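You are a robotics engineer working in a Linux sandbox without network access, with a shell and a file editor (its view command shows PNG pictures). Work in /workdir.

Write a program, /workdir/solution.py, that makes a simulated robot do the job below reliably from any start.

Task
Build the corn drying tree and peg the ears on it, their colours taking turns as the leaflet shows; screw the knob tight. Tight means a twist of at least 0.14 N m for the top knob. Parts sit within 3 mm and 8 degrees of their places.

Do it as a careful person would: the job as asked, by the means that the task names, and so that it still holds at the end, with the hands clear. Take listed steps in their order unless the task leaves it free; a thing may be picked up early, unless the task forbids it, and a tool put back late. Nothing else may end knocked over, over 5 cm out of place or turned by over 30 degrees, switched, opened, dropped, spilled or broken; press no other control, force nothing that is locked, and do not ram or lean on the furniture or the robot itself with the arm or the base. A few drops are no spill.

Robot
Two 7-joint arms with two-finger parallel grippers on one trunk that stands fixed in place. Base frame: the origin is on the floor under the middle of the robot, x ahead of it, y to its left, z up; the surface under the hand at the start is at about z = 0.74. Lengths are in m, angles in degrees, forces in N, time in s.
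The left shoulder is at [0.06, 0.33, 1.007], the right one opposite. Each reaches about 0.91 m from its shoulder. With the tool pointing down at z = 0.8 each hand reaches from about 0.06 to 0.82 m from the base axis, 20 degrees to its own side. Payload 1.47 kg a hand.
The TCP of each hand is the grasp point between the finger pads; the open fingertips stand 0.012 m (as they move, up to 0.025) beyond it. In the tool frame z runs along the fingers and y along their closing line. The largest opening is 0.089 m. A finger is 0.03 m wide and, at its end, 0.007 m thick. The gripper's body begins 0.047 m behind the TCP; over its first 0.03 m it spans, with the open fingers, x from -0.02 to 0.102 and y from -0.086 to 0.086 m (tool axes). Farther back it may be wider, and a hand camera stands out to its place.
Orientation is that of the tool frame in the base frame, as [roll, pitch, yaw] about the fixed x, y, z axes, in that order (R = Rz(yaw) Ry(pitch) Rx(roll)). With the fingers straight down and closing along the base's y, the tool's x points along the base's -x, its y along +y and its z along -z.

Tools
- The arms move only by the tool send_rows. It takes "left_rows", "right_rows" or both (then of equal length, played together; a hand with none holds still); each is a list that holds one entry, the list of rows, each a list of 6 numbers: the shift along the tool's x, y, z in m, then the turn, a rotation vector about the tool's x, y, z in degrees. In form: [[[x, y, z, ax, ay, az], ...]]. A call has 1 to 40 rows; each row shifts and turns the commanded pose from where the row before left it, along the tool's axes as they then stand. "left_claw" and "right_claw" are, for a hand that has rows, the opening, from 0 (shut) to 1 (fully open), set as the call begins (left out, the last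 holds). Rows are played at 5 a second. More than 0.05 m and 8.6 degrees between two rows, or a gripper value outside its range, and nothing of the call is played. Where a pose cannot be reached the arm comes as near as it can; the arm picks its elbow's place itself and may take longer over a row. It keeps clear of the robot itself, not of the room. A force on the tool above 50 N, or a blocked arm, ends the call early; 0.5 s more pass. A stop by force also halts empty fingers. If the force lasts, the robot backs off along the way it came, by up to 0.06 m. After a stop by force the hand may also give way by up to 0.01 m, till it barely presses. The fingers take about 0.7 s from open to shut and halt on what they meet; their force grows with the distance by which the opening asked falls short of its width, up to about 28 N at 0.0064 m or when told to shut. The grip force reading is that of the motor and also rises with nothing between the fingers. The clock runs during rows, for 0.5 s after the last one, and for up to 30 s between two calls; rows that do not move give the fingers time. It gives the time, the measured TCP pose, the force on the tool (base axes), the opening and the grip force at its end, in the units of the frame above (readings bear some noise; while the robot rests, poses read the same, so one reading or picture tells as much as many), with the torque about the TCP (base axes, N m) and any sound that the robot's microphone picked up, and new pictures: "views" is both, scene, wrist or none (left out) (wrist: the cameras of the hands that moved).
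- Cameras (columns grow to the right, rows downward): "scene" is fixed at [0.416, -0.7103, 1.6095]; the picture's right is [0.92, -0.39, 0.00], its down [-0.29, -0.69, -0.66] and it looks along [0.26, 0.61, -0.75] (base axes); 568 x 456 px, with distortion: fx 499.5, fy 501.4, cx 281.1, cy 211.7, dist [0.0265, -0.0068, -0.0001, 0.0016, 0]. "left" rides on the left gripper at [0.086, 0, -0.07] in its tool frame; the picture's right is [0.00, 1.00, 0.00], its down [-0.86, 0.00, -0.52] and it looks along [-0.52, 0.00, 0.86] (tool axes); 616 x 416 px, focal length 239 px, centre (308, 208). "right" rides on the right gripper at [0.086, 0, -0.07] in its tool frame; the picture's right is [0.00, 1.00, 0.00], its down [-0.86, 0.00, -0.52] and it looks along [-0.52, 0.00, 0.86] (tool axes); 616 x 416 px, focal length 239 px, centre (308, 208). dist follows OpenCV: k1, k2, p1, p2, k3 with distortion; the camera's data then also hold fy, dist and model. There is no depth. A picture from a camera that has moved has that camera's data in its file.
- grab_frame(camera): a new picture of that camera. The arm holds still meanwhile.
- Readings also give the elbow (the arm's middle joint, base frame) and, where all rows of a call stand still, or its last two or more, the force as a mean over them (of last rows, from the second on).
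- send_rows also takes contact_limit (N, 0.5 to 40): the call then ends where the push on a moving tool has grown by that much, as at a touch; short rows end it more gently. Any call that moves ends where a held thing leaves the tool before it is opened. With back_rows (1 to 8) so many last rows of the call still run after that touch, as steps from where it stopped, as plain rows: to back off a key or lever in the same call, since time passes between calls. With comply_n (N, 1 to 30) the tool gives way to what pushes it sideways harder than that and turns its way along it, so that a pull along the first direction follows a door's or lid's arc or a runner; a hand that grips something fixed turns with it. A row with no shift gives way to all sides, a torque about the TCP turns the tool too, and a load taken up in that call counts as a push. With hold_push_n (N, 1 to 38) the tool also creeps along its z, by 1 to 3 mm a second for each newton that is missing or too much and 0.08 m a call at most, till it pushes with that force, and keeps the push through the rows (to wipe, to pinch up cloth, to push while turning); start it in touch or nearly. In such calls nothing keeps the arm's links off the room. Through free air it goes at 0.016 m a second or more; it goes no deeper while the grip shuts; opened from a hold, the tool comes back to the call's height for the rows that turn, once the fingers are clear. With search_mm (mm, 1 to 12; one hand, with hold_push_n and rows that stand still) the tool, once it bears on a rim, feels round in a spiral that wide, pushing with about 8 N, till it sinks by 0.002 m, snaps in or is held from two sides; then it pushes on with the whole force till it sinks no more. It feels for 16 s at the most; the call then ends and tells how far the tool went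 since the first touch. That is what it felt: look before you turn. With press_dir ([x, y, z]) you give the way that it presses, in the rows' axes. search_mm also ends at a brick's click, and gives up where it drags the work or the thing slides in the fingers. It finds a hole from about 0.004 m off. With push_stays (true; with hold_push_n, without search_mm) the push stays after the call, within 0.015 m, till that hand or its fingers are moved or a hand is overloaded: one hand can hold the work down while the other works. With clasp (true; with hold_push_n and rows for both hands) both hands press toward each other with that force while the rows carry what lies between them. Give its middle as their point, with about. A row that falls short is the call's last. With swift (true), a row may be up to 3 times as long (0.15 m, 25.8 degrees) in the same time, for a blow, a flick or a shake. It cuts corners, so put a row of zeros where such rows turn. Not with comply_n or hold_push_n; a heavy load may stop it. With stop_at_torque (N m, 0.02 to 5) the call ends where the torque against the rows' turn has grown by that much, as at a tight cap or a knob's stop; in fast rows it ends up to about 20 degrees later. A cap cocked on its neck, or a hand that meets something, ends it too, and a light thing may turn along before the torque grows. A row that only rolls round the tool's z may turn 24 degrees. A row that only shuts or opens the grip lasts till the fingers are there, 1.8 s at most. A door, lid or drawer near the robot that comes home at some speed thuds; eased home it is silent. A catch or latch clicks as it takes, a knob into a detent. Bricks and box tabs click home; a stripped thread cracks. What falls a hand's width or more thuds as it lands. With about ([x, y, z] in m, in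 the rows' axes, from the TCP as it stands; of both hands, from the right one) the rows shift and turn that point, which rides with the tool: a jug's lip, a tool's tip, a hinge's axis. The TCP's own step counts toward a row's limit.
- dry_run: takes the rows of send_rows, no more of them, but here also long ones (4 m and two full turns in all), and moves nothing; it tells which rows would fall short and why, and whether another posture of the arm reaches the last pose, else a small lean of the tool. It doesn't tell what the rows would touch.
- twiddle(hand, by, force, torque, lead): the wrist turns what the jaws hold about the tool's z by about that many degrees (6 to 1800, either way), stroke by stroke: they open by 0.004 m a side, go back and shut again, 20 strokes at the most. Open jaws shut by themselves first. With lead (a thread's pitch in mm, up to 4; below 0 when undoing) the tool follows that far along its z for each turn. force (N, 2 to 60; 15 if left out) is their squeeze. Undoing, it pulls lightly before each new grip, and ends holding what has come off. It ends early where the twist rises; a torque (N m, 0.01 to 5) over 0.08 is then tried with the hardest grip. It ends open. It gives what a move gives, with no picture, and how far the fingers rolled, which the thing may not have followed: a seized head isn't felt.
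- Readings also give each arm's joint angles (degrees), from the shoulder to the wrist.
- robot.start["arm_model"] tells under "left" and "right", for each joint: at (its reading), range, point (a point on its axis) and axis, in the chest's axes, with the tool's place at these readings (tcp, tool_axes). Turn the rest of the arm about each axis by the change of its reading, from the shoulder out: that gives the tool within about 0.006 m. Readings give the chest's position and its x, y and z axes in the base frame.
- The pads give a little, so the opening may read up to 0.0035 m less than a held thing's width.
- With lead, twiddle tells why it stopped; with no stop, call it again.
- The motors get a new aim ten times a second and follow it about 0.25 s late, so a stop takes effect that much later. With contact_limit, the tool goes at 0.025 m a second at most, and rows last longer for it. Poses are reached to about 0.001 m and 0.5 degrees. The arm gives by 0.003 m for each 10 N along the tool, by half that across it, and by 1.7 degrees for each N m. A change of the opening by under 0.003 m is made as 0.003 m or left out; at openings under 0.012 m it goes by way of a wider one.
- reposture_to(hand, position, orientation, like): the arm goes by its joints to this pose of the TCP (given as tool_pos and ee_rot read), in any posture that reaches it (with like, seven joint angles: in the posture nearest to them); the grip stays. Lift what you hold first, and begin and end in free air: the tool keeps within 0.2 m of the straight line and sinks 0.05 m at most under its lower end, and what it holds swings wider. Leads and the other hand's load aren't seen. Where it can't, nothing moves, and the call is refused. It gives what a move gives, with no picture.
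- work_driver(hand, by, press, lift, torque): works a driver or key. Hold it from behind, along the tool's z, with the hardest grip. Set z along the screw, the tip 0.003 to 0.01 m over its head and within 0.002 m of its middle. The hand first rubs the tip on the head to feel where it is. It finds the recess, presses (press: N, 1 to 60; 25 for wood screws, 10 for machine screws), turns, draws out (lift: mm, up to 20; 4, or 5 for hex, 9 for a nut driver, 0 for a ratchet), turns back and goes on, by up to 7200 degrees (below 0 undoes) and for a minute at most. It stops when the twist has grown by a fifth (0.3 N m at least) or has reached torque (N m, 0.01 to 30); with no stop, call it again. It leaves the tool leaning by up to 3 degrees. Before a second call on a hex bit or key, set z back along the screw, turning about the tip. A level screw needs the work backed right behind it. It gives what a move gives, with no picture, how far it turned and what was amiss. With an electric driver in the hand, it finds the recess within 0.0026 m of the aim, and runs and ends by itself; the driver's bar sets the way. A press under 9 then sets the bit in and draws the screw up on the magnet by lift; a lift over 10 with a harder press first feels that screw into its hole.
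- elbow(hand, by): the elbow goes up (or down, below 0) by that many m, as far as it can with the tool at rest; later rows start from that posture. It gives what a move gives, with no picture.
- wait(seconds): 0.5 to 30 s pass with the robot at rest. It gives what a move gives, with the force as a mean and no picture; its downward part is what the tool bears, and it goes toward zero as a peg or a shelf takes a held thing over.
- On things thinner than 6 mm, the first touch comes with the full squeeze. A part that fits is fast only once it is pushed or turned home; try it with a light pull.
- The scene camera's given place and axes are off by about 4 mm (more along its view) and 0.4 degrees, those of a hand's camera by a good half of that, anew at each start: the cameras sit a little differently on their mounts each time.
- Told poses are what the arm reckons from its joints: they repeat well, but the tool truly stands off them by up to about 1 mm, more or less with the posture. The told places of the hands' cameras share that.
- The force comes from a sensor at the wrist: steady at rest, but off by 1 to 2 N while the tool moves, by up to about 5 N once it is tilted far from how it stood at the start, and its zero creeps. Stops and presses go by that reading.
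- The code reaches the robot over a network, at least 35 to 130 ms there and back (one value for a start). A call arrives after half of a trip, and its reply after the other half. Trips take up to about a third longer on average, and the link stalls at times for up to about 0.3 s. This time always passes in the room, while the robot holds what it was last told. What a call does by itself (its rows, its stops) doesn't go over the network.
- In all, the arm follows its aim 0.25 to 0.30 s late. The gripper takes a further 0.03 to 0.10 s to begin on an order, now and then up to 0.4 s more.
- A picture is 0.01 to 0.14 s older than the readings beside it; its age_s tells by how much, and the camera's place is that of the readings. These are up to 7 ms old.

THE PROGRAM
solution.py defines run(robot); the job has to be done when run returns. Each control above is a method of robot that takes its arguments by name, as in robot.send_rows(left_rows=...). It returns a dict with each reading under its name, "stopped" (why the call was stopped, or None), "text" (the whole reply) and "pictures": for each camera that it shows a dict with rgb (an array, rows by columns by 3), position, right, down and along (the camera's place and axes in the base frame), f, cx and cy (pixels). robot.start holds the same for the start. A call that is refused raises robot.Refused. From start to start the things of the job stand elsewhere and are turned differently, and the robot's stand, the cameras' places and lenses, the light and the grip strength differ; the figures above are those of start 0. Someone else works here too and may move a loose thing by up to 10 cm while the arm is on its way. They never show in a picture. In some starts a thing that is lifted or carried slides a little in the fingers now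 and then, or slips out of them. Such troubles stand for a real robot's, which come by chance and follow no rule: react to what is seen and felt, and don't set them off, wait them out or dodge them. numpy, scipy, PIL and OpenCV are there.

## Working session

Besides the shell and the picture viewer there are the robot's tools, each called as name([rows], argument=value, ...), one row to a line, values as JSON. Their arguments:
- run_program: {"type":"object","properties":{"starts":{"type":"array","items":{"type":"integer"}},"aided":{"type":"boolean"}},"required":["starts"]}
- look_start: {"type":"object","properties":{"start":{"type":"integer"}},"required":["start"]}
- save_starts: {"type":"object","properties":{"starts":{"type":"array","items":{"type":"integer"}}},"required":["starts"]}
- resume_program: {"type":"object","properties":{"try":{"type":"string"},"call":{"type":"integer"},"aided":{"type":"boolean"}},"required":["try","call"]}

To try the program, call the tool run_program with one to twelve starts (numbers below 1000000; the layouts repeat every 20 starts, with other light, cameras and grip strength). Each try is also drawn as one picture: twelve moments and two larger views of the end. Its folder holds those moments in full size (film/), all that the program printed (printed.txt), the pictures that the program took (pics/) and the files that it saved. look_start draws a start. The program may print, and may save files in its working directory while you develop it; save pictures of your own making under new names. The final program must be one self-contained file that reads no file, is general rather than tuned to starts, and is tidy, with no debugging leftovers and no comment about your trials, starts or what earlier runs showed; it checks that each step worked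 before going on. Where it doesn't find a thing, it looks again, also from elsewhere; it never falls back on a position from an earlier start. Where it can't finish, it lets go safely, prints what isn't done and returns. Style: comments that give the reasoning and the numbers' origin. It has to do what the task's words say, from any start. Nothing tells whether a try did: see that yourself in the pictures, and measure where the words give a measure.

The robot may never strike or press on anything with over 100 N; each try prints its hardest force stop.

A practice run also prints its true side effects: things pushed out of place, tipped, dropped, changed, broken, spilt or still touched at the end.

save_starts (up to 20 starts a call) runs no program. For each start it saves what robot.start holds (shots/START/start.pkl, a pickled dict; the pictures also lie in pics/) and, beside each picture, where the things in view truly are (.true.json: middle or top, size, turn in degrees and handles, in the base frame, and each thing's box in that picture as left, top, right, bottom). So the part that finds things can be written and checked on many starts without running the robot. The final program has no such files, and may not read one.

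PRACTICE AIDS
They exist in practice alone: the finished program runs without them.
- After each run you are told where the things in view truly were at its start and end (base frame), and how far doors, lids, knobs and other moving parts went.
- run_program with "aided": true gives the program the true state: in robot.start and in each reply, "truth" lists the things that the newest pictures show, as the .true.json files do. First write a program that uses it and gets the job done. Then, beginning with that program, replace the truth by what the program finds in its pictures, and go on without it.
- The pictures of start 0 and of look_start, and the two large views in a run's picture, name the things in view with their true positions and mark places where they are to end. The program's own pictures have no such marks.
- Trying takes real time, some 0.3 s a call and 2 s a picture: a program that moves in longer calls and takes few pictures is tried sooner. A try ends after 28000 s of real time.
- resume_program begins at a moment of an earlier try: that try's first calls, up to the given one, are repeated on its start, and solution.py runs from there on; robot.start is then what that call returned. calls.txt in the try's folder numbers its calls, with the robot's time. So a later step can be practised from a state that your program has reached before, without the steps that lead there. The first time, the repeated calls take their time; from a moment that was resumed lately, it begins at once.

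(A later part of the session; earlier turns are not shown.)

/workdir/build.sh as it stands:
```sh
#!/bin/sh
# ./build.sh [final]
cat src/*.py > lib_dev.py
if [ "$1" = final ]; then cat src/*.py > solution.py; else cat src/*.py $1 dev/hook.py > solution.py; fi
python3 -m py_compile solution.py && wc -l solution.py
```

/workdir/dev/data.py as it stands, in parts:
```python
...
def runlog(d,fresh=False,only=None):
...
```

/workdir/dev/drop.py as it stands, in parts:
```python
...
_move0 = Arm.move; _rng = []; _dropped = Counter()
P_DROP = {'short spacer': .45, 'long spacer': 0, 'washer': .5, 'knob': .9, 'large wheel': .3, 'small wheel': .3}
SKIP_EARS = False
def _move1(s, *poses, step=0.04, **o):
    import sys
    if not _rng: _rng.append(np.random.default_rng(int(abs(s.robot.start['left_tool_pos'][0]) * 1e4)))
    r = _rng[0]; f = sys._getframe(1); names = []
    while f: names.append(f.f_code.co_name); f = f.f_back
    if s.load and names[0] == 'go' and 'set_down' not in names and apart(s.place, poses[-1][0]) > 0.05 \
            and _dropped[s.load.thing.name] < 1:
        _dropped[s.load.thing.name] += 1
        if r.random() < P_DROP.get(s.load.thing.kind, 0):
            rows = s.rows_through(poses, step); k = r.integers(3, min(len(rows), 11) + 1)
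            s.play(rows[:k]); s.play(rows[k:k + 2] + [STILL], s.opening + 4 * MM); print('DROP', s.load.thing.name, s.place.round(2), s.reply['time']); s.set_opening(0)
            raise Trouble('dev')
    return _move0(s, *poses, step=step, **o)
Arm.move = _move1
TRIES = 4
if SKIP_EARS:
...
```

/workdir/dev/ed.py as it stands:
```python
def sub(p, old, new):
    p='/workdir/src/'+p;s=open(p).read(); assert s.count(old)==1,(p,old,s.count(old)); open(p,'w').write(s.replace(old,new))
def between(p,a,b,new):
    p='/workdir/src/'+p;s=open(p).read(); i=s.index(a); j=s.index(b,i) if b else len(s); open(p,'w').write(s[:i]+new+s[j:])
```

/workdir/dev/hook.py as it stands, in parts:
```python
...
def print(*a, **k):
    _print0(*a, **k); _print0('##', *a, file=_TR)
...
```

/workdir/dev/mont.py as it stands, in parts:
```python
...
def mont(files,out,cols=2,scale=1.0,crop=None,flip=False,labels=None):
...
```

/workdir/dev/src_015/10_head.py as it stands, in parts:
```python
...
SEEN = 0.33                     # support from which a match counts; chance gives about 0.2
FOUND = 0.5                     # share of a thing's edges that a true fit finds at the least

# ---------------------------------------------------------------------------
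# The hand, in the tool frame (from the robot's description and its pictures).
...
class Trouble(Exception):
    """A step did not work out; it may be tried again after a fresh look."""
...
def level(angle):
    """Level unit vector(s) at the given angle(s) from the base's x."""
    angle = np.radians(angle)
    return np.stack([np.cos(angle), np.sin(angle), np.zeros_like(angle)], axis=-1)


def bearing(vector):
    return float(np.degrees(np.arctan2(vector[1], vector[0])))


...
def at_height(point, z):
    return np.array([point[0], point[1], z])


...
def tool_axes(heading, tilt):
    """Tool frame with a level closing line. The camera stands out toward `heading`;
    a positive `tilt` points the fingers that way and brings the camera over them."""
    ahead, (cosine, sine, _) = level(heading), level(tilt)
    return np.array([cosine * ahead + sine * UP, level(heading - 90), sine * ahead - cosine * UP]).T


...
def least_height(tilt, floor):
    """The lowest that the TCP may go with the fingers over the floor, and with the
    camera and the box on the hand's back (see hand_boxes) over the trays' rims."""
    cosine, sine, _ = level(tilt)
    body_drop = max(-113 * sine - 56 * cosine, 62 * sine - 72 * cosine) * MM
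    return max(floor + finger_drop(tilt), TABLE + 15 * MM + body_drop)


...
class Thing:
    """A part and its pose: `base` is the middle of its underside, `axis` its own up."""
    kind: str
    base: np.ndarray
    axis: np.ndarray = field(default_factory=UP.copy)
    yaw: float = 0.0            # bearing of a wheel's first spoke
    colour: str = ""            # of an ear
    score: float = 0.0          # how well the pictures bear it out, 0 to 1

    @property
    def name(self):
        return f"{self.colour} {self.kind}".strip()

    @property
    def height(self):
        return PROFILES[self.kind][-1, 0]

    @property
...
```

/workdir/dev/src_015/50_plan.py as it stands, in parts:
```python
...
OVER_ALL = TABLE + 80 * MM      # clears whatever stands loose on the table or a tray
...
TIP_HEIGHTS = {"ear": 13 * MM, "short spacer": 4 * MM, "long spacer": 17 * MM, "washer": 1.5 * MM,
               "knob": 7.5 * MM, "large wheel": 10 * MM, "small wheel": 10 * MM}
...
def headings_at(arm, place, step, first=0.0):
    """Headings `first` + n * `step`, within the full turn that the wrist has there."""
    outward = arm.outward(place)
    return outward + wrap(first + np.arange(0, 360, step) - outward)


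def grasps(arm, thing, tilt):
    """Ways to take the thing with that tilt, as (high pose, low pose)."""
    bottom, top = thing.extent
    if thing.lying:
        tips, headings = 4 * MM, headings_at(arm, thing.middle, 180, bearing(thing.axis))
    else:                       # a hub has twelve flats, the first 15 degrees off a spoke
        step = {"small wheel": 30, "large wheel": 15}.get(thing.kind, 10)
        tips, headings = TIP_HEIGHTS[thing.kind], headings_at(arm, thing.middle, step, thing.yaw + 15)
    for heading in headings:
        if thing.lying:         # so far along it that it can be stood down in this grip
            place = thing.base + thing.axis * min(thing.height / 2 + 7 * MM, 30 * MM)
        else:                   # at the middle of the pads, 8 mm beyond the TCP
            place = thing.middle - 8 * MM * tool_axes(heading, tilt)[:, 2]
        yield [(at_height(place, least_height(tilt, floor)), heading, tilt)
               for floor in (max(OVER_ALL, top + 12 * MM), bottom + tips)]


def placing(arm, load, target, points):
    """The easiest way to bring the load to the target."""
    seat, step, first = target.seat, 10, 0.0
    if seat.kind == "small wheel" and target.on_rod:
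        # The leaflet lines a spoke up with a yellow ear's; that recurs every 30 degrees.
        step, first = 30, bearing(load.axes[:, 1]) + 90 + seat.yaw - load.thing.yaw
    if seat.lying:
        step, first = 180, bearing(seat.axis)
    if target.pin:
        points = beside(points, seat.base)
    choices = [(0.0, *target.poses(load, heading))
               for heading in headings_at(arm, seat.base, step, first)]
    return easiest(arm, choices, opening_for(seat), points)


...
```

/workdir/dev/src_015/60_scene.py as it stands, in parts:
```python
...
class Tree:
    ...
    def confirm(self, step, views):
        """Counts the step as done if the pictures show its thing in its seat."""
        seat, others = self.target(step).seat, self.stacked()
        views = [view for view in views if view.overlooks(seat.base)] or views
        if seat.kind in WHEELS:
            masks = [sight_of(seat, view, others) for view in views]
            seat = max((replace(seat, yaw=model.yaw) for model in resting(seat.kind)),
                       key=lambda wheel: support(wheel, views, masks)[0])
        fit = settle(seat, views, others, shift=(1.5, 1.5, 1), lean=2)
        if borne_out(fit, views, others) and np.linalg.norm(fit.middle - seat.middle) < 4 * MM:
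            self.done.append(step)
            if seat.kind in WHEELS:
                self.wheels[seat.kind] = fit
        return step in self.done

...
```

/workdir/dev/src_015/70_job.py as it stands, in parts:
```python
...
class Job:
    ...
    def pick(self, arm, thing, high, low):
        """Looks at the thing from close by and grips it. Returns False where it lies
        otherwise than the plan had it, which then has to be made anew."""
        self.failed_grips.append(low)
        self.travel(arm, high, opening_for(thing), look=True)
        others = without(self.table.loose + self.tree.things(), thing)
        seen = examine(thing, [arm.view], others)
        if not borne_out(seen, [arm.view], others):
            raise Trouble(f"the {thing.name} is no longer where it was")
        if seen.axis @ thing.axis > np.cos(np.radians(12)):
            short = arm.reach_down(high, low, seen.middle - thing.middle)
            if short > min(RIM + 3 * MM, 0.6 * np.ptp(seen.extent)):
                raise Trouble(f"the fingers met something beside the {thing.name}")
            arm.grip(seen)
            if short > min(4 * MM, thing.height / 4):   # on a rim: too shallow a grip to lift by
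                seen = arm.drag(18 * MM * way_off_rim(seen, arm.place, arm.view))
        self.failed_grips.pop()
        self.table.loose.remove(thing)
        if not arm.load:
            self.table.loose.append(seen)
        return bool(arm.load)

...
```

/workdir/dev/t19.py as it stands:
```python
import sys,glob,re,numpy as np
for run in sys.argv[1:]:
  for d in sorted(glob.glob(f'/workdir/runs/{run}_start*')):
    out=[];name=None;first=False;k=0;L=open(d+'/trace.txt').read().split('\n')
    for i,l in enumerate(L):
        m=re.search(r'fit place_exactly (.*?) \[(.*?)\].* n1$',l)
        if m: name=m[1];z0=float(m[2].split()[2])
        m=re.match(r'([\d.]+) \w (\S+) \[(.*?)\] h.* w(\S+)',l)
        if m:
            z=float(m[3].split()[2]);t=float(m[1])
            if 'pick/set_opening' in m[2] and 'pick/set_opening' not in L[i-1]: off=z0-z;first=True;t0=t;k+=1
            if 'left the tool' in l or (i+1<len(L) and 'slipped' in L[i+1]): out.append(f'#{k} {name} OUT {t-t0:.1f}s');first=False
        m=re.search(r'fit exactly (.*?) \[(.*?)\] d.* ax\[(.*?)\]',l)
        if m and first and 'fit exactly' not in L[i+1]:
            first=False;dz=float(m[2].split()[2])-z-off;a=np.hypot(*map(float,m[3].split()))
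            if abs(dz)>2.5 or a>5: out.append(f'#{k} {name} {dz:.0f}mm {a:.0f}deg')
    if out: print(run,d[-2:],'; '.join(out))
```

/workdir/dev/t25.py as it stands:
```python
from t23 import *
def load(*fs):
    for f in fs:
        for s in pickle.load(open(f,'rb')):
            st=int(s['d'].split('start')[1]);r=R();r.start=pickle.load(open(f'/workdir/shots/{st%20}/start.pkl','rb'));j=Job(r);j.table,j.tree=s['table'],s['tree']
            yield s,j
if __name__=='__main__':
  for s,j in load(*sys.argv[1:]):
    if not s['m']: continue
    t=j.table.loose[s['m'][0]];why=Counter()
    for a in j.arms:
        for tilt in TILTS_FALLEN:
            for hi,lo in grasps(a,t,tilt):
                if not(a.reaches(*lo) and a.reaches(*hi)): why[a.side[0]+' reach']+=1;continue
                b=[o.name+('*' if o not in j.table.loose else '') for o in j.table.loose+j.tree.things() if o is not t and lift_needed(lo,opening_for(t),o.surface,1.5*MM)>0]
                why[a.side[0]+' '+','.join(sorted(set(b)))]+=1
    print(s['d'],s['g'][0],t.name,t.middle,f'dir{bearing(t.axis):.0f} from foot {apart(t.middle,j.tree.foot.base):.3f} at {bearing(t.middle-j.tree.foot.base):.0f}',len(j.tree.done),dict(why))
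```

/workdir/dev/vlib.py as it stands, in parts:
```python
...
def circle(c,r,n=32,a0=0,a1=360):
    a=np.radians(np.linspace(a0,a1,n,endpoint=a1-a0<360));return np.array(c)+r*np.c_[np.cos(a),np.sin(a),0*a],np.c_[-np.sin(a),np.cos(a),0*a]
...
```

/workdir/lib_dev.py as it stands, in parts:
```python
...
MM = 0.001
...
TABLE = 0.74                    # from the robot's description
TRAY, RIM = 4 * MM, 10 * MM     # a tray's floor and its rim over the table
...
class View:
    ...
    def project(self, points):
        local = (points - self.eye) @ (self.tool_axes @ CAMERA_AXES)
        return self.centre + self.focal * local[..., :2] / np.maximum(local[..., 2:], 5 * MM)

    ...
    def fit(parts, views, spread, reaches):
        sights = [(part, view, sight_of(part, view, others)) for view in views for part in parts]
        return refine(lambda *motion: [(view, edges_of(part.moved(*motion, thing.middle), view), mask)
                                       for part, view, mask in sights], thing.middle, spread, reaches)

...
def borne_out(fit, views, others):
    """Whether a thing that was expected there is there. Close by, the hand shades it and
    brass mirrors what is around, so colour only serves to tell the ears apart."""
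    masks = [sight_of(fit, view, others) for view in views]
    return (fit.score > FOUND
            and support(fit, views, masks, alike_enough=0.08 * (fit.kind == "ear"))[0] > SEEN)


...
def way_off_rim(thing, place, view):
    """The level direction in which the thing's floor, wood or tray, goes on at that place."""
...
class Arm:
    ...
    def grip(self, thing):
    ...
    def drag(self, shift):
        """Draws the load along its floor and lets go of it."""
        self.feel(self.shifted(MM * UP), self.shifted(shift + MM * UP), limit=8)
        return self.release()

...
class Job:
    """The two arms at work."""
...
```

```bash
cd /workdir && python3 - <<'E'
import re,glob,collections
import numpy as np
D=collections.defaultdict(list)
for f in glob.glob('runs/01[0345]_*/trace.txt'):
    for m in re.finditer(r'fit (confirm|track|exactly|<genexpr>|place_exactly) (.*?) \[.* s(\S+) n(\d+)',open(f).read()):
        if m[4]=='1' and m[1] in('confirm','track'): D[m[1],m[2]].append(float(m[3]))
for k,v in sorted(D.items()): print(k,len(v),sorted(v)[:8],np.median(v))
E
python3 dev/t19.py 015 2>&1 | tail -30 | cut -c1-200
```

```text
('confirm', 'cream ear') 96 [0.65, 0.74, 0.74, 0.74, 0.75, 0.76, 0.77, 0.77] 0.86
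('confirm', 'knob') 29 [0.79, 0.83, 0.84, 0.84, 0.86, 0.86, 0.87, 0.87] 0.9
('confirm', 'large wheel') 41 [0.82, 0.83, 0.84, 0.85, 0.87, 0.88, 0.88, 0.88] 0.93
('confirm', 'long spacer') 41 [0.68, 0.68, 0.71, 0.71, 0.71, 0.72, 0.73, 0.73] 0.75
('confirm', 'purple ear') 96 [0.67, 0.68, 0.72, 0.73, 0.73, 0.74, 0.74, 0.76] 0.87
('confirm', 'red ear') 164 [0.73, 0.74, 0.76, 0.78, 0.78, 0.79, 0.79, 0.8] 0.9
('confirm', 'short spacer') 41 [0.72, 0.74, 0.74, 0.74, 0.75, 0.75, 0.76, 0.77] 0.79
('confirm', 'small wheel') 41 [0.79, 0.8, 0.81, 0.81, 0.81, 0.82, 0.82, 0.83] 0.87
('confirm', 'washer') 38 [0.67, 0.67, 0.68, 0.7, 0.7, 0.71, 0.73, 0.73] 0.76
('confirm', 'yellow ear') 164 [0.66, 0.71, 0.73, 0.74, 0.75, 0.76, 0.76, 0.77] 0.87
('track', 'foot') 108 [0.09, 0.12, 0.54, 0.62, 0.62, 0.68, 0.7, 0.71] 0.905
('track', 'large wheel') 742 [0.71, 0.71, 0.71, 0.72, 0.72, 0.72, 0.72, 0.72] 0.9
('track', 'small wheel') 466 [0.13, 0.16, 0.18, 0.26, 0.28, 0.3, 0.37, 0.69] 0.86
Traceback (most recent call last):
  File "/workdir/dev/t19.py", line 12, in <module>
    if 'left the tool' in l or (i+1<len(L) and 'slipped' in L[i+1]): out.append(f'#{k} {name} OUT {t-t0:.1f}s');first=False
                                                                                                     ^^
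NameError: name 't0' is not defined. Did you mean: 't'?
```

```bash
cd /workdir/dev && cat > t37.py <<'E'
from t25 import *
ims=[]
for r in (126,131,120,123):
    d=f'015_start{r}';(_,j),=load(f'cache/{r%20:02d}.pkl');log=pickle.load(open(f'/workdir/runs/{d}/log.pkl','rb'))
    i=[i for i,e in enumerate(log) if e['who'].startswith('pick') and e['fits'] and e['fits'][0][1]['kind']=='washer'][0]
    v=runlog(d,only=[i])[i];C=j.table.covered;P=C.data[C.query(C.data,k=[5])[0][:,0]>5.5*MM]
    P=np.c_[P,np.full(len(P),TABLE+RIM)];im=cv2.resize(v.rgb,None,fx=2,fy=2,interpolation=cv2.INTER_CUBIC)
    for q in (v.project(P)+.5)*2: cv2.circle(im,tuple(int(x) for x in np.clip(q,-1e4,1e4)),2,(255,0,255),-1)
    ims.append(im[150:550,300:932])
mont(ims,'/workdir/v/rim.png',2,1)
E
python3 t37.py
```

```text
(no output)
```

View /workdir/v/rim.png

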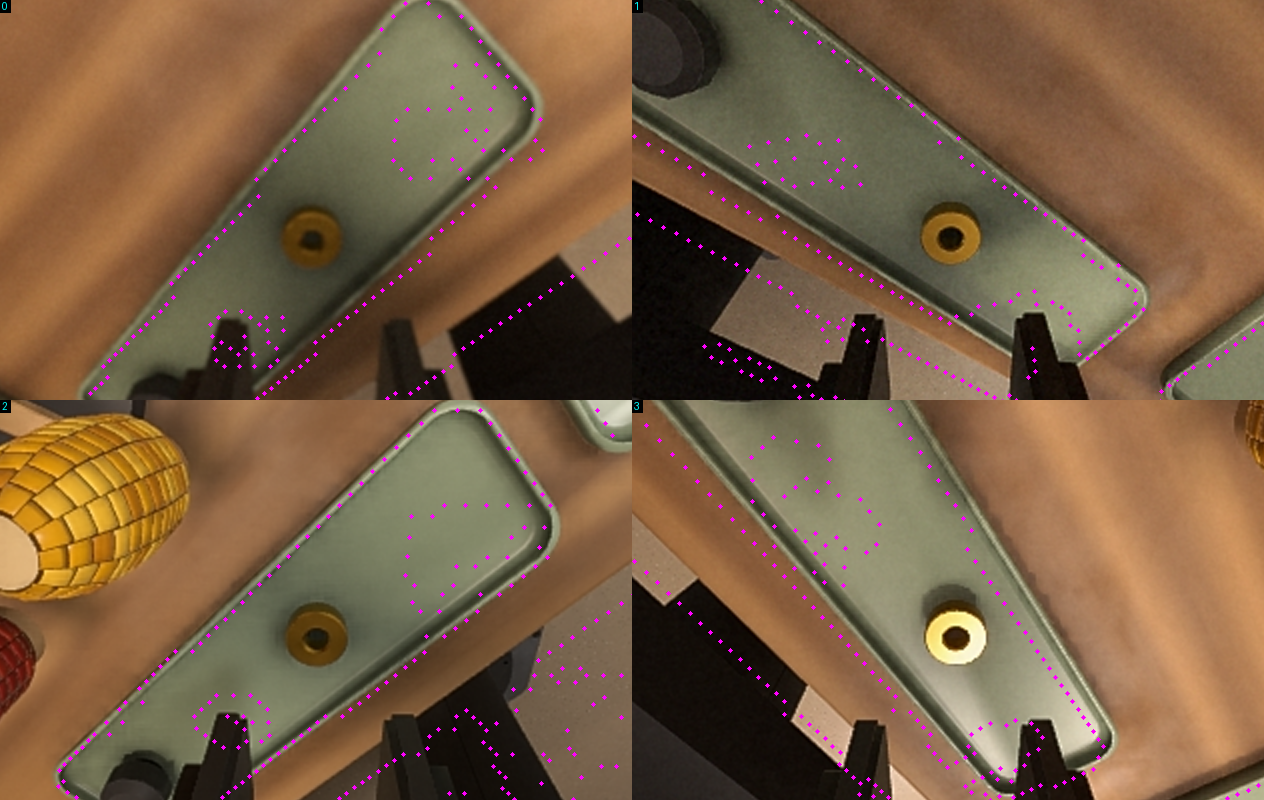

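```bash
cd /workdir && cat > /tmp/e.py <<'E'
import sys;sys.path.insert(0,'/workdir/dev')
from ed import *
sub('10_head.py','''    score: float = 0.0          # how well the pictures bear it out, 0 to 1
''','''    score: float = 0.0          # how well the pictures bear it out, 0 to 1
    off_rim: float = None       # bearing away from a rim that the fingers have met beside it
''')
sub('10_head.py','''FOUND = 0.5                     # share of a thing's edges that a true fit finds at the least
''','''FOUND = 0.5                     # share of a thing's edges that a true fit finds at the least
SEATED = 0.58                   # the same on the tree, whose other parts lend edges by chance
''')
sub('60_scene.py','''        if borne_out(fit, views, others) and np.linalg.norm(fit.middle - seat.middle) < 4 * MM:
''','''        if (fit.score > SEATED and borne_out(fit, views, others)
                and np.linalg.norm(fit.middle - seat.middle) < 4 * MM):
''')
between('50_plan.py','def grasps(','def placing(','''def grasps(arm, thing, tilt):
    """Ways to take the thing with that tilt, as (high pose, low pose)."""
    (bottom, top), middle, tips = thing.extent, thing.middle, TIP_HEIGHTS[thing.kind]
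    if thing.lying:
        step, first, tips = 180, bearing(thing.axis), 4 * MM
    elif thing.off_rim is not None:     # along the rim, with the fingers' edges flush
        step, first = 180, thing.off_rim
        middle = middle + (18 * MM - thing.radius) * level(thing.off_rim)
    else:                       # a hub has twelve flats, the first 15 degrees off a spoke
        step, first = {"small wheel": 30, "large wheel": 15}.get(thing.kind, 10), thing.yaw + 15
    for heading in headings_at(arm, middle, step, first):
        if thing.lying:         # so far along it that it can be stood down in this grip
            place = thing.base + thing.axis * min(thing.height / 2 + 7 * MM, 30 * MM)
        else:                   # at the middle of the pads, 8 mm beyond the TCP
            place = middle - 8 * MM * tool_axes(heading, tilt)[:, 2]
        yield [(at_height(place, least_height(tilt, floor)), heading, tilt)
               for floor in (max(OVER_ALL, top + 12 * MM), bottom + tips)]


''')
sub('70_job.py','''            if short > min(RIM + 3 * MM, 0.6 * np.ptp(seen.extent)):
                raise Trouble(f"the fingers met something beside the {thing.name}")
            arm.grip(seen)
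            if short > min(4 * MM, thing.height / 4):   # on a rim: too shallow a grip to lift by
                seen = arm.drag(18 * MM * way_off_rim(seen, arm.place, arm.view))
''','''            if short < min(RIM + 3 * MM, 0.6 * np.ptp(seen.extent)):
                arm.grip(seen)
                if short > min(4 * MM, thing.height / 4):   # on a rim: too shallow to lift by
                    seen = arm.drag(18 * MM * way_off_rim(seen, arm.place, arm.view))
            elif short < RIM + 3 * MM and thing.off_rim is None:
                seen.off_rim = bearing(way_off_rim(seen, seen.middle, arm.view))
            else:
                raise Trouble(f"the fingers met something beside the {thing.name}")
''')
E
python3 /tmp/e.py; grep -B1 "left the tool" runs/0*/trace.txt | grep -v "##\|^--\|fit " | sed -e 's/ F\[.*\] e\[[^]]*\]//; s/runs.//; s/.trace.txt//' | cut -c1-125
```

```text
007_start29-57.7 r insist/do/make_room/set_opening [ 681.  -176.7  814.6] h-30 t40 w7.5 F[-0.5 -0.6 -0.1] Tz0.0 q[35, 35, -19
007_start29:61.8 r work/insist/do/make_room [ 605.9 -128.3  816.4] h-30 t40 w0.0 F[-0.3 -0.4  0.1] Tz0.02 q[45, 27, -19, 117,
008_start30-286.1 l insist/add/pick/set_opening [403.7 -35.7 801.7] h-45 t0 w25.2  
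008_start30:287.8 l line_up/travel/go/move [428.4 -29.1 893.9] h-43 t0 w0.0 PIC39 stopped in row 4 (left hand): the held thin
010_start35-88.5 r insist/add/pick/set_opening [ 538.8 -359.1  779.1] h0 t0 w32.0  
010_start35:90.7 r line_up/travel/go/move [ 571.8 -244.5  922.1] h12 t0 w0.0 PIC12 heard: thud | stopped in row 7 (right hand
011_start65-63.7 l add/put/lower/feel [642.1 -39.1 948.5] h-30 t13 w25.1  stopped in row 3 (left hand): the force on the tool
011_start65:70.2 l insist/add/put/lower [640.4 -39.2 908.1] h-30 t13 w8.0  the left tool went since the first touch: [-0.0017
011_start65-520.3 r insist/add/pick/set_opening [403.  -15.2 770.1] h45 t0 w23.6  
011_start65:521.6 r travel/go/_move1/move [421.7 -17.2 854.5] h44 t0 w0.0 PIC74 stopped in row 4 (right hand): the held thing
011_start69-491.7 r insist/add/pick/set_opening [ 450.1 -222.4  799.4] h-15 t0 w25.2  stops so far: 2, the hardest at 133 N
011_start69:493.2 r travel/go/_move1/move [ 468.  -210.6  891.5] h-10 t-0 w0.0 PIC71 stops so far: 2, the hardest at 133 N | 
011_start69-605.8 r insist/add/pick/set_opening [ 642.5 -476.5  778.8] h-21 t-0 w30.8  stops so far: 2, the hardest at 133 N
011_start69:608.2 r travel/go/_move1/move [ 623.1 -320.1  914.7] h-4 t0 w0.0 PIC89 heard: thud | stops so far: 2, the hardest
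011_start74-66.3 l insist/add/pick/set_opening [403.5  62.2 777.2] h-45 t0 w25.5  
011_start74:68.9 l travel/go/_move1/move [589.4  15.6 975.5] h-30 t-0 w0.0 PIC9 heard: thud | stopped in row 11 (left hand): 
012_start80-104.4 r insist/add/pick/set_opening [ 539.5 -356.4  779.1] h-1 t0 w32.0  
012_start80:106.8 r line_up/travel/go/_move1 [ 577.8 -224.6  951.5] h10 t-0 w0.0  heard: thud | stopped in row 8 (right hand)
012_start86-178.0 r insist/add/pick/set_opening [ 438.9 -310.   778.5] h-0 t0 w31.8  
012_start86:179.5 r travel/go/_move1/move [ 452.7 -278.1  868. ] h4 t0 w0.0 PIC22 stopped in row 5 (right hand): the held thi
013_start100-390.4 r take/pick/grip/set_opening [ 720.7 -358.8  779.1] h-16 t-0 w30.8  
013_start100:392.3 r line_up/travel/go/_move1 [ 710.6 -333.9  868.8] h-11 t-0 w0.0  stopped in row 4 (right hand): the held t
014_start106-129.9 r take/pick/grip/set_opening [ 530.1 -104.6  790.2] h68 t12 w30.7  
014_start106:131.4 r travel/go/_move1/move [538.3 -85.6 902.8] h65 t12 w0.0 PIC19 stopped in row 5 (right hand): the held thi
015_start131-351.2 r take/pick/grip/set_opening [ 336.5 -159.4  770.4] h35 t-0 w23.6  
015_start131:353.1 r line_up/travel/go/move [ 385.2 -152.1  870.9] h32 t-0 w0.0 PIC45 stopped in row 5 (right hand): the held
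```

```bash
cd /workdir && python3 - <<'E'
s=open('dev/drop.py').read()
s=s.replace("P_DROP = {'short spacer': .45, 'long spacer': 0, 'washer': .5, 'knob': .9, 'large wheel': .3, 'small wheel': .3}","P_DROP = {'short spacer': .8, 'long spacer': .8, 'washer': 1, 'knob': 1, 'large wheel': .2, 'small wheel': .2}")
s=s.replace("SKIP_EARS = False","SKIP_EARS = True").replace("k = r.integers(3, min(len(rows), 11) + 1)","k = min(len(rows), r.choice([1, 1, 2, 2, 3, 4, 5]))").replace("TRIES = 4","TRIES = 5")
s+="    Job.tighten = lambda s: setattr(s, 'tight', True)\n"
open('dev/drop2.py','w').write(s)
E
tail -8 dev/drop2.py; ./build.sh dev/drop2.py
```

```text
            raise Trouble('dev')
    return _move0(s, *poses, step=step, **o)
Arm.move = _move1
TRIES = 5
if SKIP_EARS:
    _insist0 = Job.insist
    Job.insist = lambda s, step: step[1] is not None or _insist0(s, step)
    Job.tighten = lambda s: setattr(s, 'tight', True)
1773 solution.py
```

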